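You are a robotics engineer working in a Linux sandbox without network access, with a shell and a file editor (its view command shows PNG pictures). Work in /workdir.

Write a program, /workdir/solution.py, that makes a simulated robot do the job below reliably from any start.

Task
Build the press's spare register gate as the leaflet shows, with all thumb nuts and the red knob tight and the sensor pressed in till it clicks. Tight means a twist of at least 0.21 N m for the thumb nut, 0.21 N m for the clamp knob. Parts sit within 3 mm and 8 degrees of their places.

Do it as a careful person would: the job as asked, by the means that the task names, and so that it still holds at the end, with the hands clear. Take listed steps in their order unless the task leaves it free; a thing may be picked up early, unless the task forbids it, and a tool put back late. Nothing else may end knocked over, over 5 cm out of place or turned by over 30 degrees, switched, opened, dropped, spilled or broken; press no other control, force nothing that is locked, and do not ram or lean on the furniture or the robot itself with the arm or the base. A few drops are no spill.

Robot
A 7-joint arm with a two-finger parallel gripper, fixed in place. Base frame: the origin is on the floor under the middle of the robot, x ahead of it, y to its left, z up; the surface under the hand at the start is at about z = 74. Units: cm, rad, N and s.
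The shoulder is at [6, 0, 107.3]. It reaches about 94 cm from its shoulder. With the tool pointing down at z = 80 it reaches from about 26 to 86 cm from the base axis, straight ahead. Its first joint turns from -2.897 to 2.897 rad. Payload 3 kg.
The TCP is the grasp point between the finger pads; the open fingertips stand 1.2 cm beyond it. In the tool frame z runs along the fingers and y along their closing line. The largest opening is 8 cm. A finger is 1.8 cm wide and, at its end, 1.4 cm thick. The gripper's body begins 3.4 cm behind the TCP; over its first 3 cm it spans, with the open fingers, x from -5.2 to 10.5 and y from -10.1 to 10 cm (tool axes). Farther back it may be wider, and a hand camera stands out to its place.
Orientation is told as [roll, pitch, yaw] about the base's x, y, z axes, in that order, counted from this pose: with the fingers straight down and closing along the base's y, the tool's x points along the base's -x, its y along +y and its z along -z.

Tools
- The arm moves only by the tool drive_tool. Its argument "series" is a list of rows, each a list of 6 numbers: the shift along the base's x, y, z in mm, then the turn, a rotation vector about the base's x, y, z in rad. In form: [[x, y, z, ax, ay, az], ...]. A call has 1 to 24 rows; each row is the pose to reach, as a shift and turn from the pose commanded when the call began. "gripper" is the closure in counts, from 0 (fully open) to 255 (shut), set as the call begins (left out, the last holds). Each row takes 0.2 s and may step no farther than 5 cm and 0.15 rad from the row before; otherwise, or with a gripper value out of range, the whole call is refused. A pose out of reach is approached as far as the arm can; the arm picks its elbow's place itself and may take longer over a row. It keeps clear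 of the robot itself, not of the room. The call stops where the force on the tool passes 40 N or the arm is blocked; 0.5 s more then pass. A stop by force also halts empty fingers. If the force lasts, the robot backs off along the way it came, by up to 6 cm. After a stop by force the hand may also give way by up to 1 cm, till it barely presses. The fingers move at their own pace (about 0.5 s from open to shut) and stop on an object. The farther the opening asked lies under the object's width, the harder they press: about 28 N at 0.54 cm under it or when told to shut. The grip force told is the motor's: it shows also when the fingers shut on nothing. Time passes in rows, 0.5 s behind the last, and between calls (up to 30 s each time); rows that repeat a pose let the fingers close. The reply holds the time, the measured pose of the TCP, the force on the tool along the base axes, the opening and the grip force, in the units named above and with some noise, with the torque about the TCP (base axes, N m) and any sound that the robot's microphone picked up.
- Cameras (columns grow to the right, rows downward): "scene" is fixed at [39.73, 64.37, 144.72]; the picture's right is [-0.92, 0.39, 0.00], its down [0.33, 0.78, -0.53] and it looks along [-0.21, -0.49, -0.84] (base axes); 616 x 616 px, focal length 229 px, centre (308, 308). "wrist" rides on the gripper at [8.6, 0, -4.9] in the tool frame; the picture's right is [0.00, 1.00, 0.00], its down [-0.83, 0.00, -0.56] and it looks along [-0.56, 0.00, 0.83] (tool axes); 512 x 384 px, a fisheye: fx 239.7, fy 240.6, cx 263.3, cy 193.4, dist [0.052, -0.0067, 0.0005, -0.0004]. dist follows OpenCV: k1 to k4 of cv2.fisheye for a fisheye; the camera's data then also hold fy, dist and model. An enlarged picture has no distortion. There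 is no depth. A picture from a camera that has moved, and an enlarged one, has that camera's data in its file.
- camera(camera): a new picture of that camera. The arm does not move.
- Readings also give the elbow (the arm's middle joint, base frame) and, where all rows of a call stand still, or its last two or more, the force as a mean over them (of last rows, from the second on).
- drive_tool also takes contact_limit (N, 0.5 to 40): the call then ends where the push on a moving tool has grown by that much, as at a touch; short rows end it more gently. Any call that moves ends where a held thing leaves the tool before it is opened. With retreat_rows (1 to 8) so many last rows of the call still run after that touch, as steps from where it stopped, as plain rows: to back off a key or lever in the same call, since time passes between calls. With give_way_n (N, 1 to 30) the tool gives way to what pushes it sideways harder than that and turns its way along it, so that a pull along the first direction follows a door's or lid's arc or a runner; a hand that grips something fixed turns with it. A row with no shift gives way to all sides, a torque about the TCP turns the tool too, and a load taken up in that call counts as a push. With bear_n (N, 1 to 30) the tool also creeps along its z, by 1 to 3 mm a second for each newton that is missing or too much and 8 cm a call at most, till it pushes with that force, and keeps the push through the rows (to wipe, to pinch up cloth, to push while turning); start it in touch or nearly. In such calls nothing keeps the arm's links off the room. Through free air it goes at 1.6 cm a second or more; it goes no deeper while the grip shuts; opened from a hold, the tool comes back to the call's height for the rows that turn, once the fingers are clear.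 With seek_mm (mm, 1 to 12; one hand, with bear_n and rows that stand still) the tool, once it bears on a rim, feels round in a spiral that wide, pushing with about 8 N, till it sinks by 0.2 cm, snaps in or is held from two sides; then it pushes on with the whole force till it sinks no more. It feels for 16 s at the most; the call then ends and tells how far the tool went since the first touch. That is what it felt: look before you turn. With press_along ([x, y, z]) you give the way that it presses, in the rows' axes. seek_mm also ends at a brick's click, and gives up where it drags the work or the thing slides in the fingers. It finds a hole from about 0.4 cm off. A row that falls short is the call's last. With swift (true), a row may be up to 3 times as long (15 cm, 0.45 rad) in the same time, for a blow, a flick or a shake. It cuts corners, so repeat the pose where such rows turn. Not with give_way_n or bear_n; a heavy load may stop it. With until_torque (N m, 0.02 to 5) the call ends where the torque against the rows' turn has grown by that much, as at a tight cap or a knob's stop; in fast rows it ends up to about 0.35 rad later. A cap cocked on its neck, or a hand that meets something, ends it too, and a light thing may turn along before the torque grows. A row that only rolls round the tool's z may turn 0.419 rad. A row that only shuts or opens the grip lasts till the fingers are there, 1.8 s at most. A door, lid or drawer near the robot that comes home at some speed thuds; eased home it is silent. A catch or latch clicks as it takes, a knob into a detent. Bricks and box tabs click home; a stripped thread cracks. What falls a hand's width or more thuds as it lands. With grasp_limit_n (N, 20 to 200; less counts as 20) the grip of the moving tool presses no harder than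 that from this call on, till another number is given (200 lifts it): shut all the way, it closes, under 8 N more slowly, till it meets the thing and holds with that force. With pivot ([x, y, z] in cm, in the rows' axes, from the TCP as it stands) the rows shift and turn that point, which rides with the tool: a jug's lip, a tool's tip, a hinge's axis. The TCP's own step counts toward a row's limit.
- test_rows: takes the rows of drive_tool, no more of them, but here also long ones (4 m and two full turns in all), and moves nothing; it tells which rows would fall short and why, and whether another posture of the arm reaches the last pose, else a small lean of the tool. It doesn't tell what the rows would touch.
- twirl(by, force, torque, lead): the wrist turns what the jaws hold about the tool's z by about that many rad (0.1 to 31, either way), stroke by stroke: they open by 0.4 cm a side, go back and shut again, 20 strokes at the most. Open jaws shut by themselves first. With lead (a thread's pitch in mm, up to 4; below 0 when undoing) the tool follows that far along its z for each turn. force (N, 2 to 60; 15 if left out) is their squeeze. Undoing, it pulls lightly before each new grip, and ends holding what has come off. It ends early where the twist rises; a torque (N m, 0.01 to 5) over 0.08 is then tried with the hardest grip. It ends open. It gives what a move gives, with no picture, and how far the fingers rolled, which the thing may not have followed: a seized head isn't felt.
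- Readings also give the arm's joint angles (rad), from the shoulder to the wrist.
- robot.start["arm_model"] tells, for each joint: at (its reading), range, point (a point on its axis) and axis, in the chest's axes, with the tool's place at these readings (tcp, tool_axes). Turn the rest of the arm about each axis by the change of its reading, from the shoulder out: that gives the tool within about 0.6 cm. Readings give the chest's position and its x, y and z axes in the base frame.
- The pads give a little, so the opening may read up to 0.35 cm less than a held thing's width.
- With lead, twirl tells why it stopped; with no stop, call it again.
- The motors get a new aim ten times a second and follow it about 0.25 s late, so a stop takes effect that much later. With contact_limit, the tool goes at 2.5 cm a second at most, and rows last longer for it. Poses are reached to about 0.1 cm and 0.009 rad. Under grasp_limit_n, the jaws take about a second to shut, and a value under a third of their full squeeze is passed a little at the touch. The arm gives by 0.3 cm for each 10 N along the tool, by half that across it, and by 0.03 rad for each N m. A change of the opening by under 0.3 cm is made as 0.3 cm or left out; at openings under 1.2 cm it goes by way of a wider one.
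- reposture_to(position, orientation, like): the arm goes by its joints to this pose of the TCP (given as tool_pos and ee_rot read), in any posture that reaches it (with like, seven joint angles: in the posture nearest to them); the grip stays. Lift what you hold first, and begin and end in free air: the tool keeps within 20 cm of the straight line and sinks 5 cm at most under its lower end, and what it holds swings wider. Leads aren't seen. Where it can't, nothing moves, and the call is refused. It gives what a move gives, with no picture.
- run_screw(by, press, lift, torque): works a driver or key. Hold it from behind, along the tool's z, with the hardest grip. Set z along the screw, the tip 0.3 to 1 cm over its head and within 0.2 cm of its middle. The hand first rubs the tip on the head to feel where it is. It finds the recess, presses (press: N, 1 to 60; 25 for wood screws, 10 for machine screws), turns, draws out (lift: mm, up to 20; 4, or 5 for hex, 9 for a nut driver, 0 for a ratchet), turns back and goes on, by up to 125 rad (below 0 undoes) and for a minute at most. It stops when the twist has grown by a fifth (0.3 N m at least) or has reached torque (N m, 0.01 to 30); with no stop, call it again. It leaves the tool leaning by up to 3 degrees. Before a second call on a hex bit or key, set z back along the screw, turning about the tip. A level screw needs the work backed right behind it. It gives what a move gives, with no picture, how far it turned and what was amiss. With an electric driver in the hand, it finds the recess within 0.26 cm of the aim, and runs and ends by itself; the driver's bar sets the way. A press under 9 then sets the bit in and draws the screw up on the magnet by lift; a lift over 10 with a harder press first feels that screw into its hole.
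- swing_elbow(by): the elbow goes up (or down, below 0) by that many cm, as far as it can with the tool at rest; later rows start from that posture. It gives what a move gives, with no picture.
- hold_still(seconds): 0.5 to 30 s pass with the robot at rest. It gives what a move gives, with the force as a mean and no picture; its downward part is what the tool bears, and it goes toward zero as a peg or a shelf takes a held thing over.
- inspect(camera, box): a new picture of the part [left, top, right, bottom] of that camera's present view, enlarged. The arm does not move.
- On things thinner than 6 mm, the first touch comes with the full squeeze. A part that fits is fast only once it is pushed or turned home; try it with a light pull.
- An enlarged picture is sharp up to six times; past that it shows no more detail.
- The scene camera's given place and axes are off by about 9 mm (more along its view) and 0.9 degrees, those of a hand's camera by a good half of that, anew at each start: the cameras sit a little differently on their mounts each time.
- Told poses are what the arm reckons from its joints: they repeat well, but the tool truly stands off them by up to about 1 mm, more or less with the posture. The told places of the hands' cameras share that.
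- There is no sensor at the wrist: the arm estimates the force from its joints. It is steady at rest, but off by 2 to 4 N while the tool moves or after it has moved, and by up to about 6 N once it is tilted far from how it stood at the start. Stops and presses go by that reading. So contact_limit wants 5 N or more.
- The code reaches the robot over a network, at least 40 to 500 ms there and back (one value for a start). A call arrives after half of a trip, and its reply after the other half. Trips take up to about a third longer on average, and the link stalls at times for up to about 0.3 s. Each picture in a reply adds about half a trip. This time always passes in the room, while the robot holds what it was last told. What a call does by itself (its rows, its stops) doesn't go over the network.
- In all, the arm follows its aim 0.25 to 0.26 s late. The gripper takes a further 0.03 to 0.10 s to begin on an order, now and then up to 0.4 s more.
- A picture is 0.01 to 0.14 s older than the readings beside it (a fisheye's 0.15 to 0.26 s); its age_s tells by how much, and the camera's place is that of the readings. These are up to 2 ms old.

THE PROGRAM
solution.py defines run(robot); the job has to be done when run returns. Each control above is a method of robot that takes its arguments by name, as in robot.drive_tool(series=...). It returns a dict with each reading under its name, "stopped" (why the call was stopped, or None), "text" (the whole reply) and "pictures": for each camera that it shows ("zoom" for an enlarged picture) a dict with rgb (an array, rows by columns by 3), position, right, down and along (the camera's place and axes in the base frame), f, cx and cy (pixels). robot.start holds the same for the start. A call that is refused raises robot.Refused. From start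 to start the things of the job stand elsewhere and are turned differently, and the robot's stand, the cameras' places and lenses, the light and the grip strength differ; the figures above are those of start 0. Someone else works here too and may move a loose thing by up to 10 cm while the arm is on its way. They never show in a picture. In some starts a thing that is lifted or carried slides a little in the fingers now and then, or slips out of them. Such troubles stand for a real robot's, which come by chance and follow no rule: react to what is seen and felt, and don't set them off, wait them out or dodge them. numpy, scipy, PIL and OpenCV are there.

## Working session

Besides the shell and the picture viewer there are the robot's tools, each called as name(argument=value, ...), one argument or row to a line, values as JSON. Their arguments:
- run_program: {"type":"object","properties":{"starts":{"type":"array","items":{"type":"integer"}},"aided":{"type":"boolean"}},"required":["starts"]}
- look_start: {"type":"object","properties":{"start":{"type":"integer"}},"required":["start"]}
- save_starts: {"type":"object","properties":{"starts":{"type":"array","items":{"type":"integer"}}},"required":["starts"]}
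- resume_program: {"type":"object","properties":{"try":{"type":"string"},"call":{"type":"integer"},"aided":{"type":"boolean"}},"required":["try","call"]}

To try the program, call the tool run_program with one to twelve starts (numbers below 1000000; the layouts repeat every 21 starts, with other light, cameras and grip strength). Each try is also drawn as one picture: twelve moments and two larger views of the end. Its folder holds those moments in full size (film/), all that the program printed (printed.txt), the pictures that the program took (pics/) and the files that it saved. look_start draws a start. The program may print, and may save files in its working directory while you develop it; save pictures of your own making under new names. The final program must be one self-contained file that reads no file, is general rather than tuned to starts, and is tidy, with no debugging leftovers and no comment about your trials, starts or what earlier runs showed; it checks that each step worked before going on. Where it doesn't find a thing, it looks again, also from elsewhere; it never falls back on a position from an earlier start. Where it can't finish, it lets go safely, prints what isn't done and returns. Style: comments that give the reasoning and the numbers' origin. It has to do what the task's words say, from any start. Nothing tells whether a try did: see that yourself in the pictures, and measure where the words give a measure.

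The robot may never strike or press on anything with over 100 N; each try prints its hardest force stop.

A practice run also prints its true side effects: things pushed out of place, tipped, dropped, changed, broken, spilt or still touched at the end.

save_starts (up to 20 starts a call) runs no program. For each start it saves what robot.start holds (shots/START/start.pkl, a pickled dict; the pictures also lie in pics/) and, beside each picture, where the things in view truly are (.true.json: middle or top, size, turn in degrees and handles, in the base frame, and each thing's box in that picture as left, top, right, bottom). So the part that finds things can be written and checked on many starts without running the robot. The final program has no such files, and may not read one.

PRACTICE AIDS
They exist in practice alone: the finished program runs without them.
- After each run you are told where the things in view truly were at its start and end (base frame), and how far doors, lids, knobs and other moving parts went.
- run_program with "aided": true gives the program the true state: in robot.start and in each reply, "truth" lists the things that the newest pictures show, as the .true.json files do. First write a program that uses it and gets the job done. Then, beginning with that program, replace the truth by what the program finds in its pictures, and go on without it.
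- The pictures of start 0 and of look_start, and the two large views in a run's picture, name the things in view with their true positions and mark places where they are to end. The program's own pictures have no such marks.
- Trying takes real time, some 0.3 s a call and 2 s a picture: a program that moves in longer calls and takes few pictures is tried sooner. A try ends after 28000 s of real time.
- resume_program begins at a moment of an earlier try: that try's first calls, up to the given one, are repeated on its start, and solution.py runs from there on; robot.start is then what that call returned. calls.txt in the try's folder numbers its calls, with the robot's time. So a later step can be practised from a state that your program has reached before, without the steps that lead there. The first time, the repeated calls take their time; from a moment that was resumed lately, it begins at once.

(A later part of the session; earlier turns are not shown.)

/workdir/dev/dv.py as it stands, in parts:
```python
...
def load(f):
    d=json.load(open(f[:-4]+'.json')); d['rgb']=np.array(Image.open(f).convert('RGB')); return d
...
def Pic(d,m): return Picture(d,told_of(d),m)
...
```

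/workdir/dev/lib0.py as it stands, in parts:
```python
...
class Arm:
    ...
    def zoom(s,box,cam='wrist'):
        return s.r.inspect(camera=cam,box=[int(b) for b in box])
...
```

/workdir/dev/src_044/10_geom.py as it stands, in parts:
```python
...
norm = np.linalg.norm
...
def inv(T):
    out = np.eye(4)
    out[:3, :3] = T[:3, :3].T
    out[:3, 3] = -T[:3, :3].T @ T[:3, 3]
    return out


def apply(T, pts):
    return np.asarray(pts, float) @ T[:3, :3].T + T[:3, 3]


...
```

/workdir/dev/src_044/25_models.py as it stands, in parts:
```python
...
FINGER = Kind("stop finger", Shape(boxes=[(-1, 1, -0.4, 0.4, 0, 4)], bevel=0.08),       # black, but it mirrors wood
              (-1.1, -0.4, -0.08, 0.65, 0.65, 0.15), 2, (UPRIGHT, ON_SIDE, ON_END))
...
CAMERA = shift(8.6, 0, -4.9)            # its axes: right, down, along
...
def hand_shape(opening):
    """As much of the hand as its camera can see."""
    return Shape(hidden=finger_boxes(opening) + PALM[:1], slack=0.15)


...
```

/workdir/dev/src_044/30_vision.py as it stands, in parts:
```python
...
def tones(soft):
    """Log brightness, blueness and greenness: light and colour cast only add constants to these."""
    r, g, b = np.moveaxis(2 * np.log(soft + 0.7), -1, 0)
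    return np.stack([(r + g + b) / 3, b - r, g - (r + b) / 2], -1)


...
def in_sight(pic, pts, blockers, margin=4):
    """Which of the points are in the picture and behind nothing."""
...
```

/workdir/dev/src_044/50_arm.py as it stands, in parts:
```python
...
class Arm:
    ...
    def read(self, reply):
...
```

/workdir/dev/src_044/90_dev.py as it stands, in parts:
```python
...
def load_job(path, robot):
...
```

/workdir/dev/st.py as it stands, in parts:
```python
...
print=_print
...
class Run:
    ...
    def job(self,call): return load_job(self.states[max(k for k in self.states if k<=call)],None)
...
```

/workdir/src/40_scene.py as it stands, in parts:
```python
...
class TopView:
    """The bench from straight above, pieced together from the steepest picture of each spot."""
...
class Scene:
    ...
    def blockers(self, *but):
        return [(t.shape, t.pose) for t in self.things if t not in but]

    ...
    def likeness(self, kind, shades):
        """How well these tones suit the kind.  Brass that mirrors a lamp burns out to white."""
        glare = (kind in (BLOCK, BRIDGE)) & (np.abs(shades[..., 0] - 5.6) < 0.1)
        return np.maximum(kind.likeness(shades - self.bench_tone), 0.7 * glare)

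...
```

```bash
cd /workdir && cut -c1-200 runs/045_start47/log.txt | head -150; ls runs/045_start47/pics | head -100; cat dev/t39.py
```

```text
[308 0s] ===== stop finger 3 real 363s
[308 0s] plan stop finger 0.042 [76.324 -7.406 76.517] pitch 0.061 False
[311 633s] far 0.961 [-0.039  0.072 -0.024 -0.     0.    -0.054]
[313 636s] near 0.971 [-0.041  0.096 -0.029 -0.001  0.001 -0.042] low 0.552 
[314 639s] down None [ 0.016 -0.031  0.012 -0.002  0.005 -0.002] [ 1.2 -2.1  1. ]
[315 640s] shut 0.76 0.8 [ 0.8 -2.2  1. ] 33.3
[317 642s] in hand 0.973 [0.002 0.006 0.071] -0.003 0.76 
[318 642s] PRINT 318 heard: thud
[318 642s] STOP stopped in row 11: the held thing left the tool; the commanded pose is now the measured one
[318 646s] PRINT stop finger 3: a move ended early (stopped in row 11: the held thing left the tool)
[326 665s] sits stop finger 3 0.204 0.234 [-0.042  0.002 -0.013] [-0.001 -0.001 -0.003] 
[326 665s]   study 0.048 0.013 [-0.516 -0.165 -0.056 -0.065  0.227  0.037]
[326 665s] verify stop finger [6.765 1.993 4.   ] [6.908 2.054 3.977] [ 0. -0.  1.] 0.013 
[340 714s]   study 0.219 0.187 [ 0.089 -0.093  0.511 -0.007  0.211  0.033]
[340 714s] verify stop finger [ 5.305 14.481  1.608] [ 5.526 14.398  1.61 ] [-1. -0. -0.] 0.187 
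[347 744s]   study 0.203 0.094 [ 0.37   0.711 -0.198  0.417 -0.139  0.068]
[347 744s] verify stop finger [-2.155 14.656  2.594] [-1.275 15.67   4.041] [-0.096 -0.414  0.905] 0.203 
[362 778s] found stop finger [ 13.701 -32.478   0.609] [ 0.001 -0.001  1.   ] 1.04
[368 798s]   study 0.103 0.079 [-0.122 -0.207  0.022 -0.049  0.026 -0.061]
[368 798s] verify stop finger [ 13.697 -32.48    2.609] [ 13.774 -32.606   2.761] [ 0. -0.  1.] 0.079 
[375 825s]   study 0.198 0.262 [ 0.15  -0.009  0.177  0.209 -0.12  -0.049]
[375 825s] verify stop finger [-14.274  37.944   0.972] [-11.942  36.238   0.978] [ 0.  1. -0.] 0.262 
[382 852s]   study 0.0 0.0 [ 0.041 -0.002 -0.016  0.005  0.049 -0.001]
[382 852s] verify stop finger [-12.542  12.996   0.979] [-12.293  13.105   1.019] [-1. -0. -0.] 0.0 
[382 852s] unwind first [-0.086  0.436  0.735  2.3   -1.473  0.358 -1.599]
[390 882s]   study 0.0 0.0 [ 0.105  1.194 -0.032  0.007  0.105  0.003]
[390 882s] verify stop finger [-12.524   6.717   0.98 ] [-12.253   7.945   0.907] [-1. -0. -0.] 0.0 
[404 928s]   study 0.304 0.258 [-0.011  0.069  0.14   0.063  0.049  0.004]
[404 928s] verify stop finger [ 5.489 14.759  1.61 ] [ 5.439 15.044  1.583] [-1. -0.  0.] 0.258 
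[411 954s]   study 0.385 0.264 [-0.1    0.039 -0.059  0.058 -0.076  0.01 ]
[411 954s] verify stop finger [ 4.485 14.801  2.605] [ 5.57  14.982  1.5  ] [ 0.995  0.059 -0.075] 0.385 
[419 984s]   study 0.111 0.069 [ 0.173 -0.01   0.034 -0.01   0.322  0.058]
[419 984s] verify stop finger [-2.402 11.743  2.595] [-1.891 12.974  2.526] [-1. -0. -0.] 0.069 
[433 1035s]   study 0.031 0.02 [-0.102 -0.29   0.951 -0.352 -0.307 -0.103]
[433 1035s] verify stop finger [-2.337  3.959  1.597] [-4.298  5.35   3.993] [ 0. -1.  0.] 0.02 
[440 1059s]   study 0.039 0.051 [-0.336 -0.255  0.099 -0.048  0.06  -0.028]
[440 1059s] verify stop finger [-1.549  9.088  2.597] [-1.938  9.004  2.596] [0. 0. 1.] 0.051 
[447 1086s]   study 0.215 0.079 [ 0.549 -1.033  0.536  0.391  0.311  0.076]
[447 1086s] verify stop finger [ 2.199 -7.032  1.602] [-0.03  -9.098  2.313] [-0.418  0.234 -0.878] 0.215 
[462 1139s]   study 0.157 0.266 [-0.312  0.027  0.055  0.037 -0.05   0.025]
[462 1139s] verify stop finger [-7.966 36.026  0.98 ] [-8.499 36.265  0.981] [-0.  1. -0.] 0.266 
[470 1167s]   study 0.156 0.169 [-0.156 -0.016  0.094  0.064  0.05   0.015]
[470 1167s] verify stop finger [-11.978  36.157   0.973] [-12.058  36.126   0.658] [ 0.  1. -0.] 0.169 
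[478 1199s]   study 0.131 0.079 [ 0.502 -0.187 -1.204 -0.099  0.641 -0.076]
[478 1199s] verify stop finger [-13.264  42.24    0.971] [-15.372  40.188   3.012] [ 0.008 -0.797 -0.604] 0.131 
[495 1258s]   study 0.182 0.313 [-0.44   0.101  0.049  0.033  0.045  0.1  ]
[495 1258s] verify stop finger [ 5.047 36.543  0.401] [ 4.58  36.604  0.583] [-0.  1.  0.] 0.313 
[502 1282s]   study 0.296 0.2 [-0.095  0.112  0.215  0.098  0.148  0.037]
[502 1282s] verify stop finger [-1.721 14.599  1.79 ] [-1.953 15.218  0.55 ] [0.149 0.984 0.095] 0.296 
[510 1313s]   study 0.153 0.046 [ 0.184 -0.045 -0.506 -0.632  0.205 -0.021]
[510 1313s] verify stop finger [ 2.379 37.345  0.997] [ 0.131 36.168  2.33 ] [-0.787 -0.562 -0.253] 0.153 
[524 1365s]   study 0.169 0.117 [ 0.231 -0.098  0.127 -0.082 -0.602  0.014]
[524 1365s] verify stop finger [8.915 2.07  1.015] [9.575 2.539 1.591] [-0.821  0.567  0.072] 0.169 
[531 1394s]   study 0.026 0.024 [ 0.005  0.053 -0.002  0.026 -0.026 -0.014]
[531 1394s] verify stop finger [8.809 6.897 2.007] [8.871 6.885 2.018] [-0. -0.  1.] 0.024 
[538 1424s]   study 0.061 0.0 [-0.007  0.088 -0.036 -0.021  0.067  0.014]
[538 1424s] verify stop finger [ 2.775 -9.598  1.008] [ 2.797 -9.606  0.693] [ 0.068  0.998 -0.016] 0.061 
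[545 1452s] found stop finger [ 13.368 -26.815   0.608] [ 0.001 -0.001  1.   ] 0.632
[552 1471s]   study 0.041 0.041 [ 0.354 -0.248 -0.011 -0.089 -0.084  0.007]
[552 1471s] verify stop finger [ 13.363 -26.816   2.608] [ 13.738 -27.024   2.553] [ 0. -0.  1.] 0.041 
[559 1499s]   study 0.031 0.018 [-0.07   0.007 -0.016  0.002  0.058 -0.013]
[559 1499s] verify stop finger [ 16.282 -28.333   1.025] [ 14.897 -26.675   3.365] [1. 0. 0.] 0.018 
[566 1525s]   study 0.017 0.012 [ 0.02   0.003  0.021  0.012 -0.011 -0.002]
[566 1525s] verify stop finger [ 14.507 -25.686   0.425] [ 14.498 -25.687   0.436] [-0.  1.  0.] 0.012 
[573 1551s]   study 0.006 0.002 [-0.015  0.002 -0.031  0.017 -0.005 -0.002]
[573 1551s] verify stop finger [ 15.39  -27.679   1.027] [ 15.309 -27.703   1.057] [-1. -0. -0.] 0.002 
[593 1616s]   study 0.0 0.0 [ 0.17   0.68  -0.02  -0.001  0.183  0.002]
[593 1616s] verify stop finger [-12.529  -2.669   0.982] [-12.288  -2.196   1.049] [-1. -0.  0.] 0.0 
[600 1642s]   study 0.0 0.0 [ 0.011  0.953  0.018  0.002  0.025 -0.001]
[600 1642s] verify stop finger [-12.537  -9.447   0.983] [-12.274  -8.487   0.954] [-1.    -0.001 -0.   ] 0.0 
[614 1687s]   study 0.32 0.263 [ 0.776  0.04  -0.093  0.027 -0.303  0.013]
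[614 1687s] verify stop finger [ 2.068 13.866  2.601] [ 3.738 14.954  1.97 ] [0.299 0.022 0.954] 0.32 
[621 1716s]   study 0.0 0.0 [-0.014  1.494 -0.146  0.081  0.296  0.026]
[621 1716s] verify stop finger [-12.505   9.26    0.981] [-12.194  10.451   0.064] [-1. -0.  0.] 0.0 
[628 1745s]   study 0.0 0.0 [-0.006  2.148  0.    -0.001  0.078 -0.003]
[628 1745s] verify stop finger [-12.592   8.13    1.981] [-12.282  10.251   2.029] [-0.  0.  1.] 0.0 
[628 1745s] plan stop finger 0.051 [ 77.138 -12.961  76.51 ] pitch 0.059 False
[631 1761s] far 0.977 [-0.054  0.086 -0.012 -0.    -0.     0.005]
[633 1763s] near 0.953 [-0.051  0.105 -0.004 -0.001  0.001 -0.004] low 0.571 
[634 1766s] down None [ 0.     0.025 -0.027  0.003  0.004  0.002] [ 1.2 -0.7  1.2]
[635 1767s] shut 0.76 0.8 [ 0.8 -0.9  1.4] 32.9
[637 1769s] in hand 0.973 [-0.006  0.008  0.045] -0.004 0.76 
[639 1774s] in hand 0.97 [ 0.001 -0.004 -0.003] -0.002 0.76 
[640 1774s] carrier [-0.005 -0.005  0.032] [ 0. -0.  0.]
[642 1779s] lowered True [ 0.06   0.037  0.001  0.002 -0.001  0.002] [ 0.1 -1.4  3.7]
[645 1782s] sits stop finger 3 0.966 0.832 [ 0.061  0.006 -0.003] [-0.011 -0.003  0.001] 
[645 1782s] ===== stop finger 4 real 1239s
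[645 1782s] PRINT stop finger 4: no stop finger is in sight
[660 1823s]   study 0.233 0.068 [-0.457  0.304 -0.121  0.155  0.309  0.029]
[660 1823s] verify stop finger [-1.764 -8.563  5.602] [ -2.129 -10.536   3.417] [-0.146 -0.306  0.941] 0.233 
[668 1854s]   study 0.0 0.339 [-0.013  0.155  0.079  0.122 -0.227 -0.082]
[668 1854s] verify stop finger [-1.242 15.381  0.396] [-1.697 15.29   0.402] [0. 1. 0.] 0.339 
[683 1891s] found stop finger [ 13.281 -32.663   0.608] [ 0.001 -0.001  1.   ] 0.7
[689 1911s]   study 0.036 0.026 [-0.174 -0.028  0.001  0.025  0.059 -0.034]
[689 1911s] verify stop finger [ 13.277 -32.664   2.608] [ 13.016 -32.72    3.029] [ 0. -0.  1.] 0.026 
[696 1942s]   study 0.122 0.116 [-0.105  0.073 -0.022  0.131  0.027 -0.069]
[696 1942s] verify stop finger [ 14.781 -37.746   2.606] [ 14.714 -38.041   2.556] [-0. -0.  1.] 0.116 
[703 1969s]   study 0.0 0.0 [ 0.052  0.    -0.007  0.001  0.056  0.002]
[703 1969s] verify stop finger [-12.538  12.309   0.979] [-12.289  12.228   1.018] [-1. -0.  0.] 0.0 
[710 2000s]   study 0.17 0.034 [ 0.877  0.076 -0.162  0.018 -0.409 -0.037]
[710 2000s] verify stop finger [ 14.529 -37.832   3.832] [ 15.394 -38.028   3.499] [0.037 0.396 0.917] 0.17 
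[725 2050s]   study 0.21 0.064 [ 0.34   1.209 -0.453  0.631 -0.283  0.043]
[725 2050s] verify stop finger [ 3.139 14.829  2.602] [ 1.989 16.299  2.76 ] [0.204 0.604 0.77 ] 0.21 
[732 2082s]   study 0.317 0.143 [ 0.213  0.009 -0.009 -0.     0.077  0.006]
[732 2082s] verify stop finger [-1.926 15.413  0.392] [-1.871 15.424  0.352] [ 0.077  0.997 -0.   ] 0.317 
[740 2114s]   study 0.037 0.0 [ 0.092 -0.256  0.019  0.129  0.046  0.   ]
[740 2114s] verify stop finger [ 1.864 11.699  1.601] [-0.227  9.439  3.686] [-0.  0. -1.] 0.0 
[753 2159s]   study 0.031 0.035 [-0.213  0.028  0.055  0.017  0.121  0.05 ]
[753 2159s] verify stop finger [-0.793  8.921  1.602] [-1.222  9.015  1.598] [-1. -0.  0.] 0.035 
[767 2213s]   study 0.245 0.316 [-0.049  0.033 -0.165  0.138 -0.076  0.024]
[767 2213s] verify stop finger [-8.796 36.115  0.977] [-9.072 36.24   0.98 ] [0. 1. 0.] 0.316 
[774 2243s]   study 0.251 0.171 [-0.141  0.021 -0.145 -0.09   0.018 -0.007]
[774 2243s] verify stop finger [-11.269  36.638   1.581] [-11.311  36.552   1.776] [-0.996  0.089  0.018] 0.251 
[782 2277s]   study 0.176 0.237 [ 0.52  -0.072  0.032  0.122 -0.045 -0.   ]
[782 2277s] verify stop finger [-9.629 43.057  1.576] [-9.081 42.893  1.583] [-1. -0. -0.] 0.237 
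[798 2340s]   study 0.317 0.329 [ 0.038 -0.059 -0.006 -0.001 -0.085 -0.012]
[798 2340s] verify stop finger [ 4.768 38.294  0.406] [ 4.544 38.309  0.52 ] [-0.  1.  0.] 0.329 
[806 2375s]   study 0.203 0.17 [-0.053 -0.239 -0.01  -0.067  0.014 -0.001]
[806 2375s] verify stop finger [-1.25  15.326  2.594] [-1.16  15.372  2.305] [0. 0. 1.] 0.17 
[814 2408s]   study 0.271 0.114 [-0.276  0.032 -0.822  0.091 -0.419  0.015]
[814 2408s] verify stop finger [ 0.869 32.221  0.391] [ 2.106 31.629  2.754] [ 0.909  0.093 -0.406] 0.271 
[829 2463s]   study 0.069 0.065 [ 0.144  0.008  0.207  0.017  0.02  -0.007]
[829 2463s] verify stop finger [  2.81  -11.253   1.01 ] [  3.207 -11.25    1.007] [0. 1. 0.] 0.065 
[836 2495s]   study 0.034 0.038 [-0.115  0.462 -0.27   0.138  0.149  0.009]
[836 2495s] verify stop finger [-1.496  3.804  1.597] [-2.873  4.951  2.813] [-1. -0.  0.] 0.038 
[843 2526s]   study 0.01 0.014 [-0.045  0.073 -0.065  0.009 -0.005 -0.011]
[843 2526s] verify stop finger [0.88 7.89 1.6 ] [0.724 8.017 1.599] [-1. -0. -0.] 0.014 
[850 2556s] found stop finger [ 13.351 -26.825   0.608] [ 0.001 -0.001  1.   ] 0.696
[857 2576s]   study 0.041 0.06 [ 0.028  0.068 -0.031  0.034 -0.183  0.037]
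[857 2576s] verify stop finger [ 13.347 -26.826   2.608] [ 12.968 -26.931   2.547] [ 0. -0.  1.] 0.06 
[864 2608s]   study 0.122 0.074 [-0.058 -0.17   0.017 -0.042  0.021 -0.014]
[864 2608s] verify stop finger [ 14.519 -38.082   2.609] [ 14.683 -38.178   2.749] [0. 0. 1.] 0.074 
[871 2635s]   study 0.038 0.032 [ 0.205  0.106 -0.037 -0.009 -0.197  0.004]
[871 2635s] verify stop finger [ 12.615 -21.822   2.609] [ 12.456 -21.749   2.628] [-0.  0.  1.] 0.032 
[878 2664s]   study 0.014 0.017 [-0.011 -0.002 -0.015 -0.007 -0.001  0.005]
[878 2664s] verify stop finger [ 14.791 -27.661   0.426] [ 14.786 -27.662   0.428] [-0.  1. -0.] 0.017 
[898 2728s]   study 0.0 0.0 [ 0.237  0.461 -0.121 -0.007  0.21  -0.001]
[898 2728s] verify stop finger [-12.568  -5.765   0.983] [-12.247  -5.421   0.935] [-1.     0.001  0.   ] 0.0 
[904 2752s]   study 0.0 0.0 [ 0.005  1.648  0.131  0.006  0.084 -0.002]
[904 2752s] verify stop finger [-12.581  -9.952   0.983] [-12.243  -8.151   0.867] [-1. -0.  0.] 0.0 
[917 2799s]   study 0.0 0.0 [-0.006  2.209  0.004  0.001  0.067 -0.005]
[917 2799s] verify stop finger [-12.58    9.639   1.977] [-12.277  11.911   1.973] [-0.  0.  1.] 0.0 
[925 2830s]   study 0.0 0.0 [-0.024  0.     0.033  0.017  0.003 -0.006]
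[925 2830s] verify stop finger [ 4.161 12.421  1.004] [ 4.029 12.626  0.977] [0. 1. 0.] 0.0 
[932 2861s]   study 0.0 0.0 [ 0.098  0.021 -0.07   0.049  0.088  0.018]
[932 2861s] verify stop finger [-12.406   7.103   0.984] [-12.329   7.035   1.028] [-1. -0. -0.] 0.0 
[932 2861s] PRINT stop finger 4: no stop finger is in sight
[932 2861s] PRINT Stopped: the stop finger 4 failed 2 times.
[934 2876s] PRINT Not done: stop finger 4, drive roller, pinch roller, left block, right block, left spring, right spring, bridge bar, left bridge nut, right bridge nut, sheet sensor, jogger pad, side
[934 2876s] PRINT real 2098s, cpu 630s, 266 MB
1000_zoom.json
1000_zoom.png
1002_zoom.json
1002_zoom.png
350_zoom.json
350_zoom.png
354_zoom.json
354_zoom.png
356_zoom.json
356_zoom.png
360_zoom.json
360_zoom.png
365_zoom.json
365_zoom.png
367_zoom.json
367_zoom.png
369_zoom.json
369_zoom.png
373_zoom.json
373_zoom.png
375_zoom.json
375_zoom.png
377_zoom.json
377_zoom.png
379_zoom.json
379_zoom.png
381_zoom.json
381_zoom.png
384_zoom.json
384_zoom.png
388_zoom.json
388_zoom.png
390_zoom.json
390_zoom.png
392_zoom.json
392_zoom.png
395_zoom.json
395_zoom.png
397_zoom.json
397_zoom.png
399_zoom.json
399_zoom.png
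402_zoom.json
402_zoom.png
404_zoom.json
404_zoom.png
406_zoom.json
406_zoom.png
408_zoom.json
408_zoom.png
410_zoom.json
410_zoom.png
412_zoom.json
412_zoom.png
414_zoom.json
414_zoom.png
418_zoom.json
418_zoom.png
420_zoom.json
420_zoom.png
422_zoom.json
422_zoom.png
425_zoom.json
425_zoom.png
427_zoom.json
427_zoom.png
429_zoom.json
429_zoom.png
434_zoom.json
434_zoom.png
436_zoom.json
436_zoom.png
438_zoom.json
438_zoom.png
441_zoom.json
441_zoom.png
443_zoom.json
443_zoom.png
445_zoom.json
445_zoom.png
449_zoom.json
449_zoom.png
451_zoom.json
451_zoom.png
453_zoom.json
453_zoom.png
456_zoom.json
456_zoom.png
458_zoom.json
458_zoom.png
460_zoom.json
460_zoom.png
464_zoom.json
464_zoom.png
466_zoom.json
466_zoom.png
469_zoom.json
469_zoom.png
472_zoom.json
472_zoom.png
# replay first surveys with the present code and compare with the recorded first checkpoint
exec(open('/workdir/dev/t36.py').read().split("if __name__=='__main__':\n  for run")[0])
from multiprocessing import Pool
def one(run):
    t0=time.time(); S,V,pics,mis=replay(run); S.discover(V)
    old=load_job(sorted(glob.glob(f'runs/{run}/state*.pkl'))[0],None).scene
    off=inv(S.base.pose); out=[]
    for t in S.things:
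        d=min([norm(apply(off,t.middle)-apply(inv(old.base.pose),o.middle)) for o in old.of(t.kind)],default=99)
        if d>0.4: out.append(f'{t.kind.name} {d:.1f}')
    return f"{run} n {len(S.things)}/{len(old.things)} missing {[k.name for k in COUNTS if S.missing(k)]} {out} {time.time()-t0:.0f}s"
if __name__=='__main__':
    with Pool(2) as P:
        for l in P.imap(one,sys.argv[1:]): print(l,flush=True)
```

View /workdir/runs/045_start47/film.png

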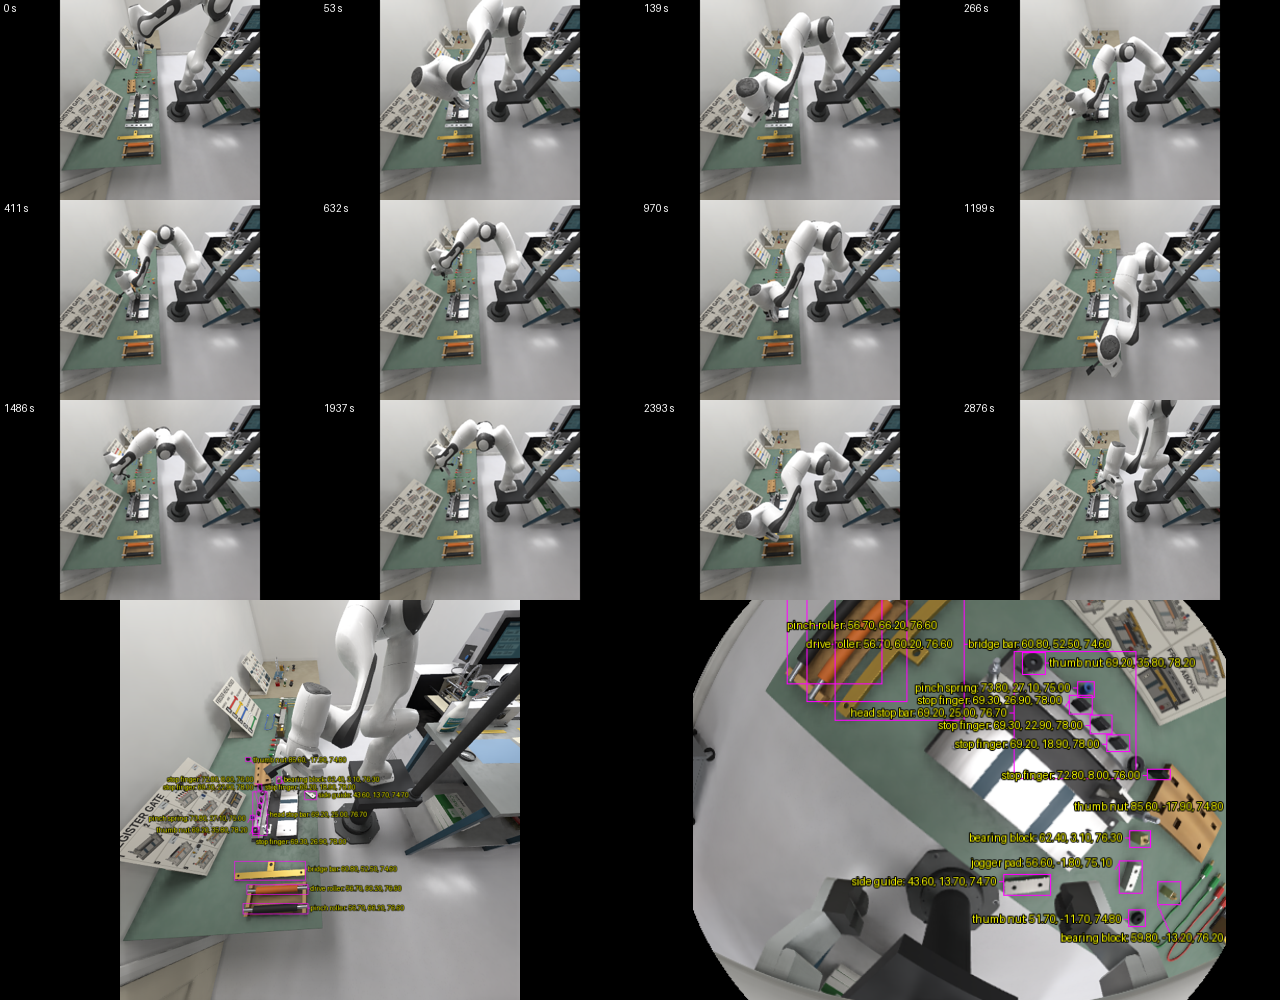

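```bash
cd /workdir && cat dev/t36.py | head -60; sed -n 1,110p src/30_vision.py; sed -n 1,12p runs/045_start47/calls.txt | cut -c1-160; grep -n "inspect" runs/045_start47/calls.txt | sed -n '50,90p' | cut -c1-140; ls runs/045_start47 | grep -v jpg
```

```text
# replay first survey offline:  t36.py run ...   (PERT=deg perturbs the mount)
exec(open('/workdir/dev/t34.py').read().split("if __name__")[0])
import re
def replay(run,pert=None,verbose=False):
    pics,ds=first_pics(run)
    d=load(f'runs/{run}/pics/000_wrist.png'); p0=Pic(d,np.eye(4)); p0.hand=[(hand_shape(8.0),p0.told@inv(CAMERA))]
    M,B,mis=calibrate(pics[:6],spot_base(p0)[0][0])
    if pert is not None: M=M@pert
    for p in pics: p.set_mount(M)
    S=Scene(B,pics[:6]); c=apply(B,[(x,y,0) for x in (-28,36) for y in (-60,54)])[:,:2]
    V=TopView(pics,c.min(0),c.max(0),S.bench+1); S.map_bench(V)
    return S,V,pics,mis
if __name__=='__main__':
  for run in sys.argv[1:]:
    S,V,pics,mis=replay(run)
    print(run,mis,re.search(r'calibrated.*',open(f'runs/{run}/log.txt').read()).group(0)[-9:])
    for kind in (LEAFLET,BAR):
        like=S.likeness(kind,V.tones).astype(np.float32)
        for t in S.things:
            like[V.covered(t)]*=0.25
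        rest=kind.rests[0]; yaws=kind.yaws(rest,1.5)
        if kind is LEAFLET: yaws=yaws[np.abs(wrap(yaws-yaw_of(S.base.pose)))<0.7]
        for x,y,yaw in V.peaks(like,V.within(S.outline),kind,rest,yaws,5):
            T=shift(x,y,S.bench)@turn(z=yaw)@rest
            P,m=S.locate(kind,T,pics,1.5,S.blockers(),yaws[1]-yaws[0])
            print('  ',kind.name,(inv(S.base.pose)@T)[:2,3].round(1),round(yaw,2),'->',(inv(S.base.pose)@P)[:2,3].round(1),round(m,2),round(S.colour_match(kind,P,pics,S.blockers()),2))
        f=S.find(kind,V,1,kind.rests[:1]); print(kind.name,[(round(m,2),(inv(S.base.pose)@P)[:2,3].round(1)) for m,P in f]); S.add(kind,f[0][1],pics)


# ---------------------------------------------------------------- pictures
class Picture:
    """A picture with its camera.  `mount` is the error of the `told` camera pose, in its own axes."""

    def __init__(self, data, told, mount):
        self.rgb, self.told = data["rgb"], told
        self.height, self.width = self.rgb.shape[:2]
        self.f = np.array([data["f"], data.get("fy", data["f"])])
        self.centre = np.array([data["cx"], data["cy"]]) - 0.5
        self.dist = data["dist"] if data.get("model") == "fisheye" else None
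        self.set_mount(mount)
        # The root evens out the grain between light and dark areas.
        self.soft = cv2.GaussianBlur(np.sqrt(self.rgb.astype(np.float32)), (0, 0), 0.8)
        self.grain = np.median(norm(self.soft[::3, 1:] - self.soft[::3, :-1], axis=2))
        self.hand = []                  # (shape, pose) of the fingers
        self.free = np.ones((self.height, self.width), np.float32)      # 0 on edges that are accounted for
        self.maps = {}

    def set_mount(self, mount):
        self.pose = self.told @ mount
        self.eye = self.pose[:3, 3]

    def project(self, pts, pose=None):
        q = apply(inv(self.pose if pose is None else pose), pts)
        if self.dist is None:
            return q[..., :2] / np.maximum(q[..., 2:], 1e-3) * self.f + self.centre
        return fisheye(q, self.dist) * self.f + self.centre

    def inside(self, px, margin=0):
        ok = ((px >= margin) & (px <= np.array([self.width, self.height]) - 1 - margin)).all(-1)
        if self.dist is not None:
            ok &= norm(px - self.centre, axis=-1) < LENS_RADIUS
        return ok

    def sample(self, image, px):
        px = px.astype(np.float32)
        return cv2.remap(image, px[..., 0], px[..., 1], cv2.INTER_LINEAR, borderMode=cv2.BORDER_REPLICATE)

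    def ground(self, px, height):
        """Where the ray through a pixel meets that height."""
        xy = (np.asarray(px, float) - self.centre) / self.f
        if self.dist is not None:
            xy = cv2.fisheye.undistortPoints(xy.reshape(1, 1, 2), np.eye(3), np.array(self.dist)).ravel()
        ray = self.pose[:3, :3] @ (*xy, 1)
        return self.eye + ray * (height - self.eye[2]) / min(ray[2], -1e-3)

    def scale(self, point):
        """Pixels per cm at that point."""
        return self.f[0] / norm(point - self.eye)


def fisheye(q, k):
    r = np.maximum(np.hypot(q[..., 0], q[..., 1]), 1e-9)
    a = np.arctan2(r, q[..., 2])
    return q[..., :2] * (a * (1 + k[0] * a ** 2 + k[1] * a ** 4 + k[2] * a ** 6 + k[3] * a ** 8) / r)[..., None]


def tones(soft):
    """Log brightness, blueness and greenness: light and colour cast only add constants to these."""
    r, g, b = np.moveaxis(2 * np.log(soft + 0.7), -1, 0)
    return np.stack([(r + g + b) / 3, b - r, g - (r + b) / 2], -1)


# ---------------------------------------------------------------- fitting outlines to edges
WINDOWS = (0.35, 0.2, 0.1, 0.1)         # cm; how far each round of a fit looks for the edges


def in_sight(pic, pts, blockers, margin=4):
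    """Which of the points are in the picture and behind nothing."""
    keep = pic.inside(pic.project(pts), margin) & (apply(inv(pic.pose), pts)[:, 2] > 1)
    rays = pts - pic.eye
    rays /= norm(rays, axis=1, keepdims=True)
    for shape, pose in list(blockers) + pic.hand:
        near = keep & (norm(np.cross(rays, apply(pose, shape.middle) - pic.eye), axis=1) < shape.size / 2 + 0.5)
        if near.any():
            back = inv(pose)
            keep[near] = ~shape.hides(apply(back, pts[near]), apply(back, pic.eye), shape.slack)
    return keep


def share_in_sight(pics, pts, blockers):
    return np.any([in_sight(pic, pts, blockers) for pic in pics], 0).mean()


def visible_outline(pic, shape, pose, blockers, step):
    """The outline's points and tangents (own frame) that this picture can show."""
    pts, tans = shape.outline(apply(inv(pose), pic.eye), step)
    keep = in_sight(pic, apply(pose, pts), blockers)
    return pts[keep], tans[keep]


def normals(pic, pose, pts, tans):
    px = pic.project(apply(pose, pts))
    along = pic.project(apply(pose, pts + 0.01 * tans)) - px
    along /= norm(along, axis=1, keepdims=True) + 1e-9
    return px, along, np.c_[-along[:, 1], along[:, 0]]


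def nearest_edges(pic, px, along, across, window):
    """For each point, the offset (px) and weight of the best edge across the outline."""
    pitch = max(0.5, window / 16)
    steps = np.arange(-window - 2 * pitch, window + 2.01 * pitch, pitch)
    rays = px[:, None] + across[:, None] * steps[:, None]
    before, after = (sum(pic.sample(pic.soft, rays + s * n * along[:, None]) for n in (1, 3)) for s in SIDES)
    profile = (before + after) / 4
    slope = norm(profile[:, 2:] - profile[:, :-2], axis=2) / (2 * pitch)
    askew = norm(before - after, axis=2)[:, 2:-2] / 8          # the slope along the outline
    a, b, c, steps = slope[:, :-2], slope[:, 1:-1], slope[:, 2:], steps[2:-2]
1 4.8 s drive_tool
2 5.4 s inspect
3 9.2 s drive_tool
4 9.8 s inspect
5 13.8 s drive_tool
6 14.4 s inspect
7 18.1 s drive_tool
8 18.6 s inspect
9 22.2 s drive_tool
10 22.8 s inspect
11 26.9 s drive_tool
12 27.4 s inspect
221:221 479.4 s inspect
242:242 518.3 s inspect
261:261 551.4 s inspect
272:272 570.4 s inspect
277:277 580.7 s inspect
279:279 583.0 s inspect
283:283 589.4 s inspect
285:285 593.4 s inspect
286:286 593.7 s inspect
291:291 601.6 s inspect
294:294 606.4 s inspect
296:296 608.6 s inspect
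300:300 614.4 s inspect
302:302 618.8 s inspect
303:303 619.2 s inspect
308:308 626.9 s inspect
311:311 633.6 s inspect
313:313 636.0 s inspect
317:317 642.4 s inspect
322:322 655.1 s inspect
324:324 660.4 s inspect
326:326 665.5 s inspect
329:329 685.2 s inspect
331:331 689.9 s inspect
333:333 694.5 s inspect
335:335 704.1 s inspect
337:337 707.3 s inspect
340:340 714.6 s inspect
343:343 732.5 s inspect
345:345 738.1 s inspect
347:347 744.3 s inspect
350:350 759.5 s inspect
352:352 762.2 s inspect
354:354 765.6 s inspect
356:356 769.0 s inspect
358:358 772.1 s inspect
360:360 775.4 s inspect
362:362 778.8 s inspect
364:364 787.6 s inspect
366:366 792.8 s inspect
368:368 798.1 s inspect
calls.txt
film
film.png
log.txt
pics
printed.txt
solution.py
state308.pkl
state645.pkl
```

```bash
cd /workdir && sed -n 110,296p src/30_vision.py
```

```text
    a, b, c, steps = slope[:, :-2], slope[:, 1:-1], slope[:, 2:], steps[2:-2]
    peak = (b >= a) & (b > c) & (b > max(0.12, 1.5 * pic.grain)) & (b > 2 * askew)
    peak &= pic.sample(pic.free, rays[:, 2:-2]) > 0.5
    merit = np.where(peak, np.minimum(b, 0.8) * np.exp(-1.4 * (steps / window) ** 2), 0)
    k = merit.argmax(1)
    a, b, c = (v[np.arange(len(k)), k] for v in (a, b, c))
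    offset = steps[k] + 0.5 * pitch * (a - c) / np.minimum(a - 2 * b + c, -1e-6)
    return offset, np.where(merit.max(1) > 0, np.minimum(b / 0.6, 1), 0)


def frame_at(shape, pose, axes):
    frame = np.eye(4) if axes is None else axes.copy()
    frame[:3, 3] = apply(pose, shape.middle)
    return frame


def fit(shape, pose, pics, sigma, windows, blockers=(), axes=None, start=(0,) * 6):
    """Moves a shape till its outline lies on the pictures' edges.

    sigma is the doubt in the given pose: shifts and turns about the shape's middle in `axes`
    (the robot's if None); the search begins `start` away from it.  windows are the search widths
    in cm, one for each round.
    Returns the pose and the share of the outline that lies on an edge.
    """
    frame = frame_at(shape, pose, axes)
    local = inv(frame) @ pose
    sigma = np.maximum(sigma, 1e-5)
    x, support = np.array(start, float), 0.0
    for width in windows:
        now = frame @ nudge(x) @ local
        rows = []
        for pic in pics:
            scale = pic.scale(frame[:3, 3])
            pts, tans = visible_outline(pic, shape, now, blockers, max(4 / scale, shape.size / 150))
            if len(pts) < 6:
                continue
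            px, along, across = normals(pic, now, pts, tans)
            window = max(2.5, width * scale)
            offset, weight = nearest_edges(pic, px, along, across, window)
            slopes = [((pic.project(apply(frame @ nudge(x + d) @ local, pts)) - px) * across).sum(1) / 1e-4
                      for d in 1e-4 * np.eye(6)]
            # An edge is placed to about half a pixel, and never better than its bevel of 0.15 mm.
            noise = np.hypot(0.5, 0.015 * scale)
            rows.append(np.c_[np.array(slopes).T / noise, offset / noise, weight,
                              np.full(len(pts), max(1.2, window / noise / 3))])
        if not rows:
            return pose, 0.0
        rows = np.vstack(rows)
        J, offset, weight, spread = rows[:, :6], rows[:, 6], rows[:, 7], rows[:, 8]
        step = np.zeros(6)
        for _ in range(6):
            # Neighbours on one edge err alike, so ten of them count as one measurement.
            w = 0.1 * weight / (1 + ((offset - J @ step) / spread) ** 2) ** 2
            step = np.linalg.solve(J.T @ (J * w[:, None]) + np.diag(sigma ** -2.0), J.T @ (w * offset) - x / sigma ** 2)
        x = x + step
        support = np.mean(np.minimum(2 * weight, 1) * (np.abs(offset - J @ step) < 2.5))
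    return frame @ nudge(x) @ local, support


def edge_maps(pic, shrink, border):
    """Edge strength (0 to 255) for eight directions in the picture made smaller, with an empty border."""
    if shrink not in pic.maps:
        small, free = (cv2.resize(image, None, fx=1 / shrink, fy=1 / shrink, interpolation=cv2.INTER_AREA)
                       for image in (pic.soft, pic.free))
        gx, gy = (cv2.Sobel(small, -1, *d, scale=1 / 8) for d in ((1, 0), (0, 1)))
        power = [norm(gx * np.cos(a) + gy * np.sin(a), axis=2) for a in np.arange(8) * np.pi / 8]
        clear = [free * np.tanh(np.maximum(power[k] - 1.5 * power[(k + 4) % 8] - 0.05, 0) / 0.4) for k in range(8)]
        pic.maps[shrink] = 0, np.array([255 * cv2.GaussianBlur(c, (0, 0), 0.6) + 0.5 for c in clear], np.uint8)
    widest, maps = pic.maps[shrink]
    if border >= widest:                # only the one with the widest border is kept, to spare memory
        more = (border + 1 - widest,) * 2
        widest, maps = pic.maps[shrink] = border + 1, np.pad(maps, ((0, 0), more, more))
    return maps[:, widest - border:border - widest, widest - border:border - widest]


def directions(across):
    return np.round(np.arctan2(across[:, 1], across[:, 0]) / (np.pi / 8)).astype(int) % 8


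def votes_round(pic, shape, pose, blockers, shrink, r):
    """How well the outline suits the edges at each shift of up to r pixels of the smaller picture."""
    pts, tans = visible_outline(pic, shape, pose, blockers, shape.size / 22)
    if len(pts) < 12:
        return np.zeros((2 * r + 1, 2 * r + 1))
    px, _, across = normals(pic, pose, pts, tans)
    at, maps = np.round((px + 0.5) / shrink - 0.5).astype(int) + 1, edge_maps(pic, shrink, r + 1)
    windows = sliding_window_view(maps, (2 * r + 1, 2 * r + 1), (1, 2))
    return windows[directions(across), at[:, 1], at[:, 0]].sum(0, np.float32) / (len(pts) + 10)


def search(shape, poses, pic, reach, blockers=(), cell=0.12):
    """Slides the outline of each pose over the picture, up to `reach` cm; the best come first."""
    scale = pic.scale(apply(poses[0], shape.middle))
    shrink = max(1, int(round(scale * cell)))
    r = int(np.ceil(reach * scale / shrink))
    found = []
    for pose in poses:
        votes = votes_round(pic, shape, pose, blockers, shrink, r)
        if votes.any():
            v, u = np.unravel_index(votes.argmax(), votes.shape)
            middle = apply(pose, shape.middle)
            there = pic.ground(pic.project(middle) + shrink * np.array([u - r, v - r]), middle[2])
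            found.append((votes[v, u], shift(*there - middle) @ pose))
    return sorted(found, key=lambda f: -f[0])


def unlike(shape, A, B):
    """How far the shape at one pose stands out of itself at the other."""
    return shape.distance(apply(inv(B) @ A, shape.skin(max(1.0, shape.size / 10)))).max()


def tumble(shape, pose, pics, reach, blockers):
    """Poses at any tilt, up to `reach` cm from the given one, that suit all the pictures; the best come first.

    Random turns are tried on coarse edge maps, and then turns near the best of them on finer ones.
    """
    rng, middle = np.random.default_rng(0), apply(pose, shape.middle)
    turns = Rotation.from_matrix(pose[:3, :3])
    turns = Rotation.concatenate([Rotation.random(700, rng),
                                  Rotation.from_rotvec(rng.normal(0, 1.5 / shape.size, (200, 3))) * turns])
    for cell in (0.25, 0.18, 0.12):
        ticks = np.arange(-reach, reach, cell)
        grid = middle + np.stack(np.meshgrid(ticks, ticks, ticks), -1).reshape(-1, 3)
        poses, lookups = np.tile(np.eye(4), (len(turns), 1, 1)), []
        poses[:, :3, :3], poses[:, :3, 3] = turns.as_matrix(), middle - turns.apply(shape.middle)
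        for pic in pics:
            shrink = max(1, int(round(cell * pic.scale(middle))))
            at = np.round((pic.project(grid) - pic.project(middle)) / shrink).astype(int)
            r = np.abs(at).max()
            lookups.append((pic, shrink, r, (at + r) @ (1, 2 * r + 1)))
        found = []
        for T in poses:
            votes = sum(votes_round(pic, shape, T, blockers, shrink, r).take(at) for pic, shrink, r, at in lookups)
            found.append((votes.max(), shift(*grid[votes.argmax()] - middle) @ T))
        best = []
        for _, T in sorted(found, key=lambda f: -f[0]):
            if len(best) < 20 and all(unlike(shape, T, other) > 2 * cell for other in best):
                best.append(T)
        best = np.array(best)
        turns = Rotation.from_matrix(np.repeat(best[:, :3, :3], 10, 0))
        turns = Rotation.from_rotvec(rng.normal(0, 2 * cell / shape.size, (len(turns), 3))) * turns
    return best


def votes_after(moves, frame, shape, pose, pics, blockers):
    """How well the outline suits the edges after each of these moves, which are given in that frame."""
    turns, votes = Rotation.from_rotvec(moves[:, 3:]).as_matrix().transpose(0, 2, 1), np.zeros(len(moves))
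    for pic in pics:
        pts, tans = visible_outline(pic, shape, pose, blockers, shape.size / 25)
        shrink = max(1, int(round(0.1 * pic.scale(frame[:3, 3]))))
        maps = edge_maps(pic, shrink, 1)
        px = pic.project(apply(frame, apply(inv(frame) @ pose, pts) @ turns + moves[:, None, :3]))
        u, v = np.moveaxis(np.clip((px + 0.5) / shrink + 1, 0, np.array(maps.shape[:0:-1]) - 1).astype(int), -1, 0)
        votes += maps[directions(normals(pic, pose, pts, tans)[2]), v, u].sum(1)
    return votes


def slid(shape, pose, pics, blockers):
    """A long thing's sides fit wherever it is slid along them; this is the pose at which its ends and holes fit too."""
    moves = np.outer(np.arange(-11, 11, 0.08), np.eye(6)[(shape.high - shape.low).argmax()])
    return pose @ nudge(moves[votes_after(moves, pose, shape, pose, pics, blockers).argmax()])


def refit(shape, pose, pics, sigma, spread, blockers=(), axes=None):
    """Like fit, for a thing that may have moved: where it fits poorly, poses up to `spread` away are tried too."""
    windows = (0.3, 0.2, 0.1, 0.06, 0.06)
    best = fit(shape, pose, pics, sigma, windows, blockers, axes)
    if best[1] > 0.85:
        return best
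    frame = frame_at(shape, pose, axes)
    step = np.maximum(np.repeat((0.12, 0.3 / shape.size), 3), np.array(spread) / 10)
    ticks = [d * np.arange(-int(s / d), int(s / d) + 1) for s, d in zip(spread, step)]
    grid = np.stack(np.meshgrid(*ticks), -1).reshape(-1, 6)
    votes = votes_after(grid, frame, shape, pose, pics, blockers)
    # The farther the move, the better it has to fit to be believed.
    doubt = np.maximum(sigma, np.array(spread) / 2)
    votes *= 1 - 0.08 * norm(grid / (doubt + 1e-5), axis=1)
    need = best[1] + 0.05
    for _ in range(4):
        k = votes.argmax()
        votes[(np.abs(grid - grid[k]) < 2.5 * step).all(1)] = -1
        other, support = fit(shape, pose, pics, doubt, windows, blockers, axes, grid[k])
        move = inv(frame) @ other @ inv(pose) @ frame
        merit = support - 0.08 * norm(np.r_[move[:3, 3], rotvec(move)] / (doubt + 1e-5))
        if merit > need:
            best, need = (other, support), merit
    return best
```

```bash
cd /workdir && cat dev/t34.py | head -50; ls runs/045_start47/pics | sed 's/_zoom.*//' | sort -n | uniq | head -60 | tr '\n' ' '; echo; grep -c inspect runs/045_start47/calls.txt; ls runs/045_start47/pics/*.png | wc -l; cat runs/045_start47/pics/350_zoom.json; ls runs/044_start47/pics | sed 's/_zoom.*//' | sort -n | uniq | head -70 | tr '\n' ' '
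```

```text
# replay calibration of runs
exec(open('/workdir/dev/st.py').read())
def first_pics(run,n=13):
    fs=sorted(glob.glob(f'runs/{run}/pics/*zoom.png'))[:n]
    pics=[Pic(load(f),np.eye(4)) for f in fs]
    for p in pics: p.hand=[(hand_shape(8.0),p.told@inv(CAMERA))]
    return pics,[load(f) for f in fs]
if __name__=='__main__':
  A=None
  for run in sys.argv[1:]:
    pics,ds=first_pics(run)
    d=load(f'runs/{run}/pics/000_wrist.png') if os.path.exists(f'runs/{run}/pics/000_wrist.png') else None
    p0=Pic(d,np.eye(4)); p0.hand=[(hand_shape(8.0),p0.told@inv(CAMERA))]
    b=spot_base(p0)[0]
    M,B,mis=calibrate(pics[:6],b[0])
    print(run,'start',b[0][:3,3],b[1],'mount',M[:3,3],np.degrees(rotvec(M)),'base',B[:3,3],mis,[d.get('age_s') for d in ds][:6])
    for k,p in enumerate(pics[:6]):
        T,s=fit(BASE,B,[p],np.array([1,1,1,.02,.02,.03]),(0.3,.2,.1,.1)); print('   ',k,between(B,T),round(s,2), '' if A is None else between(A[k].told,p.told))
    A=pics
350 354 356 360 365 367 369 373 375 377 379 381 384 388 390 392 395 397 399 402 404 406 408 410 412 414 418 420 422 425 427 429 434 436 438 441 443 445 449 451 453 456 458 460 464 466 469 472 474 476 480 482 484 487 489 491 494 497 499 502 
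325
261
{"position": [69.18, 14.3, 87.17], "right": [-1.0, -0.0019, -0.001], "down": [-0.0022, 0.8349, 0.5505], "along": [-0.0002, 0.5505, -0.8349], "f": 649.6, "cx": 270.0, "cy": 133.4, "age_s": 0.204}000_scene.json 000_scene.png 000_wrist.json 000_wrist.png 002 005 008 010 013 015 019 021 024 026 029 031 034 038 040 045 048 056 058 067 069 072 076 078 081 085 087 092 094 095 101 104 106 111 113 114 121 137 152 167 179 189 195 197 201 203 204 211 235 257 280 300 312 317 319 323 325 326 332 335 337 341 343 344 349 353 
```

```bash
cd /workdir && cat dev/st.py; cat > dev/t60.py <<'EOF'
exec(open('/workdir/dev/st.py').read())
import re
def run_pics(run,first=0):
    calls=[int(l.split()[0]) for l in open(f'runs/{run}/calls.txt') if 'inspect' in l]
    fs=sorted(glob.glob(f'runs/{run}/pics/*zoom.png'),key=lambda f:int(os.path.basename(f).split('_')[0]))
    return dict(zip(calls[len(calls)-len(fs):],fs))
def pics_of(F,calls,job):
    out=[]
    for c in calls:
        p=Pic(load(F[c]),job.arm.mount); p.hand=[(hand_shape(8.0),p.told@inv(CAMERA))]; out.append(p)
    return out
if __name__=='__main__':
    run='045_start47'; F=run_pics(run); job=load_job(f'runs/{run}/state645.pkl',None); S=job.scene
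    print([c for c in F if 645<c<770])
    true=np.array([72.8,8.0,76.0]); print(apply(inv(S.base.pose),true))
    ims=[]
    for c in F:
        if c>320:
            p=pics_of(F,[c],job)[0]
            if in_sight(p,true[None],S.blockers())[0] and norm(p.eye-true)>27: print(c,end=' '); ims.append(p)
    print()
    pics=pics_of(F,[c for c in F if 669<=c<=683],job)
    c=apply(S.base.pose,[(x,y,0) for x in (-28,36) for y in (-60,54)])[:,:2]
    V=TopView(pics,c.min(0),c.max(0),S.bench+1)
    like=S.likeness(FINGER,V.tones)
    im=np.clip(np.exp(V.tones[...,0]).clip(0,255),0,255)
    out=np.hstack([im,255*like]).astype(np.uint8)
    Image.fromarray(out).resize((out.shape[1]*2,out.shape[0]*2)).save('view/a.png')
    print(V.xs[0],V.ys[0])
EOF
python dev/t60.py
```

```text
exec(open('/workdir/dev/dv.py').read())
_s=open('/workdir/src/90_dev.py').read()
exec(_s[:_s.index('def resumed')])

print=_print
def note(*a): pass
def show(*a): pass
def plot(S,c,r=22):
    R=Relief(S,np.array(c),2*r/400,(0,)); h=R.widened[0]-S.bench
    return np.ascontiguousarray(cv2.applyColorMap(np.clip(np.sqrt(np.maximum(h,0)/14)*255,0,255).astype(np.uint8),cv2.COLORMAP_TURBO)[::-1,::-1,::-1])
def zooms(run):
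    calls=[int(l.split()[0]) for l in open(f'runs/{run}/calls.txt') if l.split()[-1]=='inspect']
    return dict(zip(calls,sorted(glob.glob(f'runs/{run}/pics/*_zoom.png'),key=lambda f:int(f.split('/')[-1][:-9]))))
SEAT={s.name:s for s in SEATS}
class Run:
    """Zoom pictures of a run with the camera placed as the program does."""
    def __init__(self,run):
        self.run=run; self.Z=zooms(run); self.states={int(f[-7:-4].lstrip('e')) if len(f.split('state')[1])==7 else int(f.split('state')[1][:-4]):f for f in glob.glob(f'runs/{run}/state*.pkl')}
        k=next(k for k in sorted(self.states) if k in self.Z); j=load_job(self.states[k],None)
        self.bias=(j.arm.tool@CAMERA)[:3,3]-load(self.Z[k])['position']; self.mount=j.arm.mount
    def job(self,call): return load_job(self.states[max(k for k in self.states if k<=call)],None)
    def pic(self,call,opening=8.0):
        d=load(self.Z[call]); T=shift(*self.bias)@told_of(d); p=Picture(d,T,self.mount); p.tool=T@inv(CAMERA); p.hand=[(hand_shape(opening),p.tool)]; return p
[649, 651, 653, 656, 658, 660, 663, 665, 668, 671, 673, 675, 677, 679, 681, 683, 685, 687, 689, 692, 694, 696, 699, 701, 703, 706, 708, 710, 713, 715, 717, 720, 723, 725, 728, 730, 732, 735, 738, 740, 743, 745, 747, 749, 751, 753, 755, 757, 759, 762, 765, 767]
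[ 10.41  -16.992   2.083]
329 331 333 354 393 422 424 426 513 515 517 545 582 584 637 649 651 653 675 713 743 745 747 817 819 821 850 887 889 
34.3144622447642 -35.05052362055041
```

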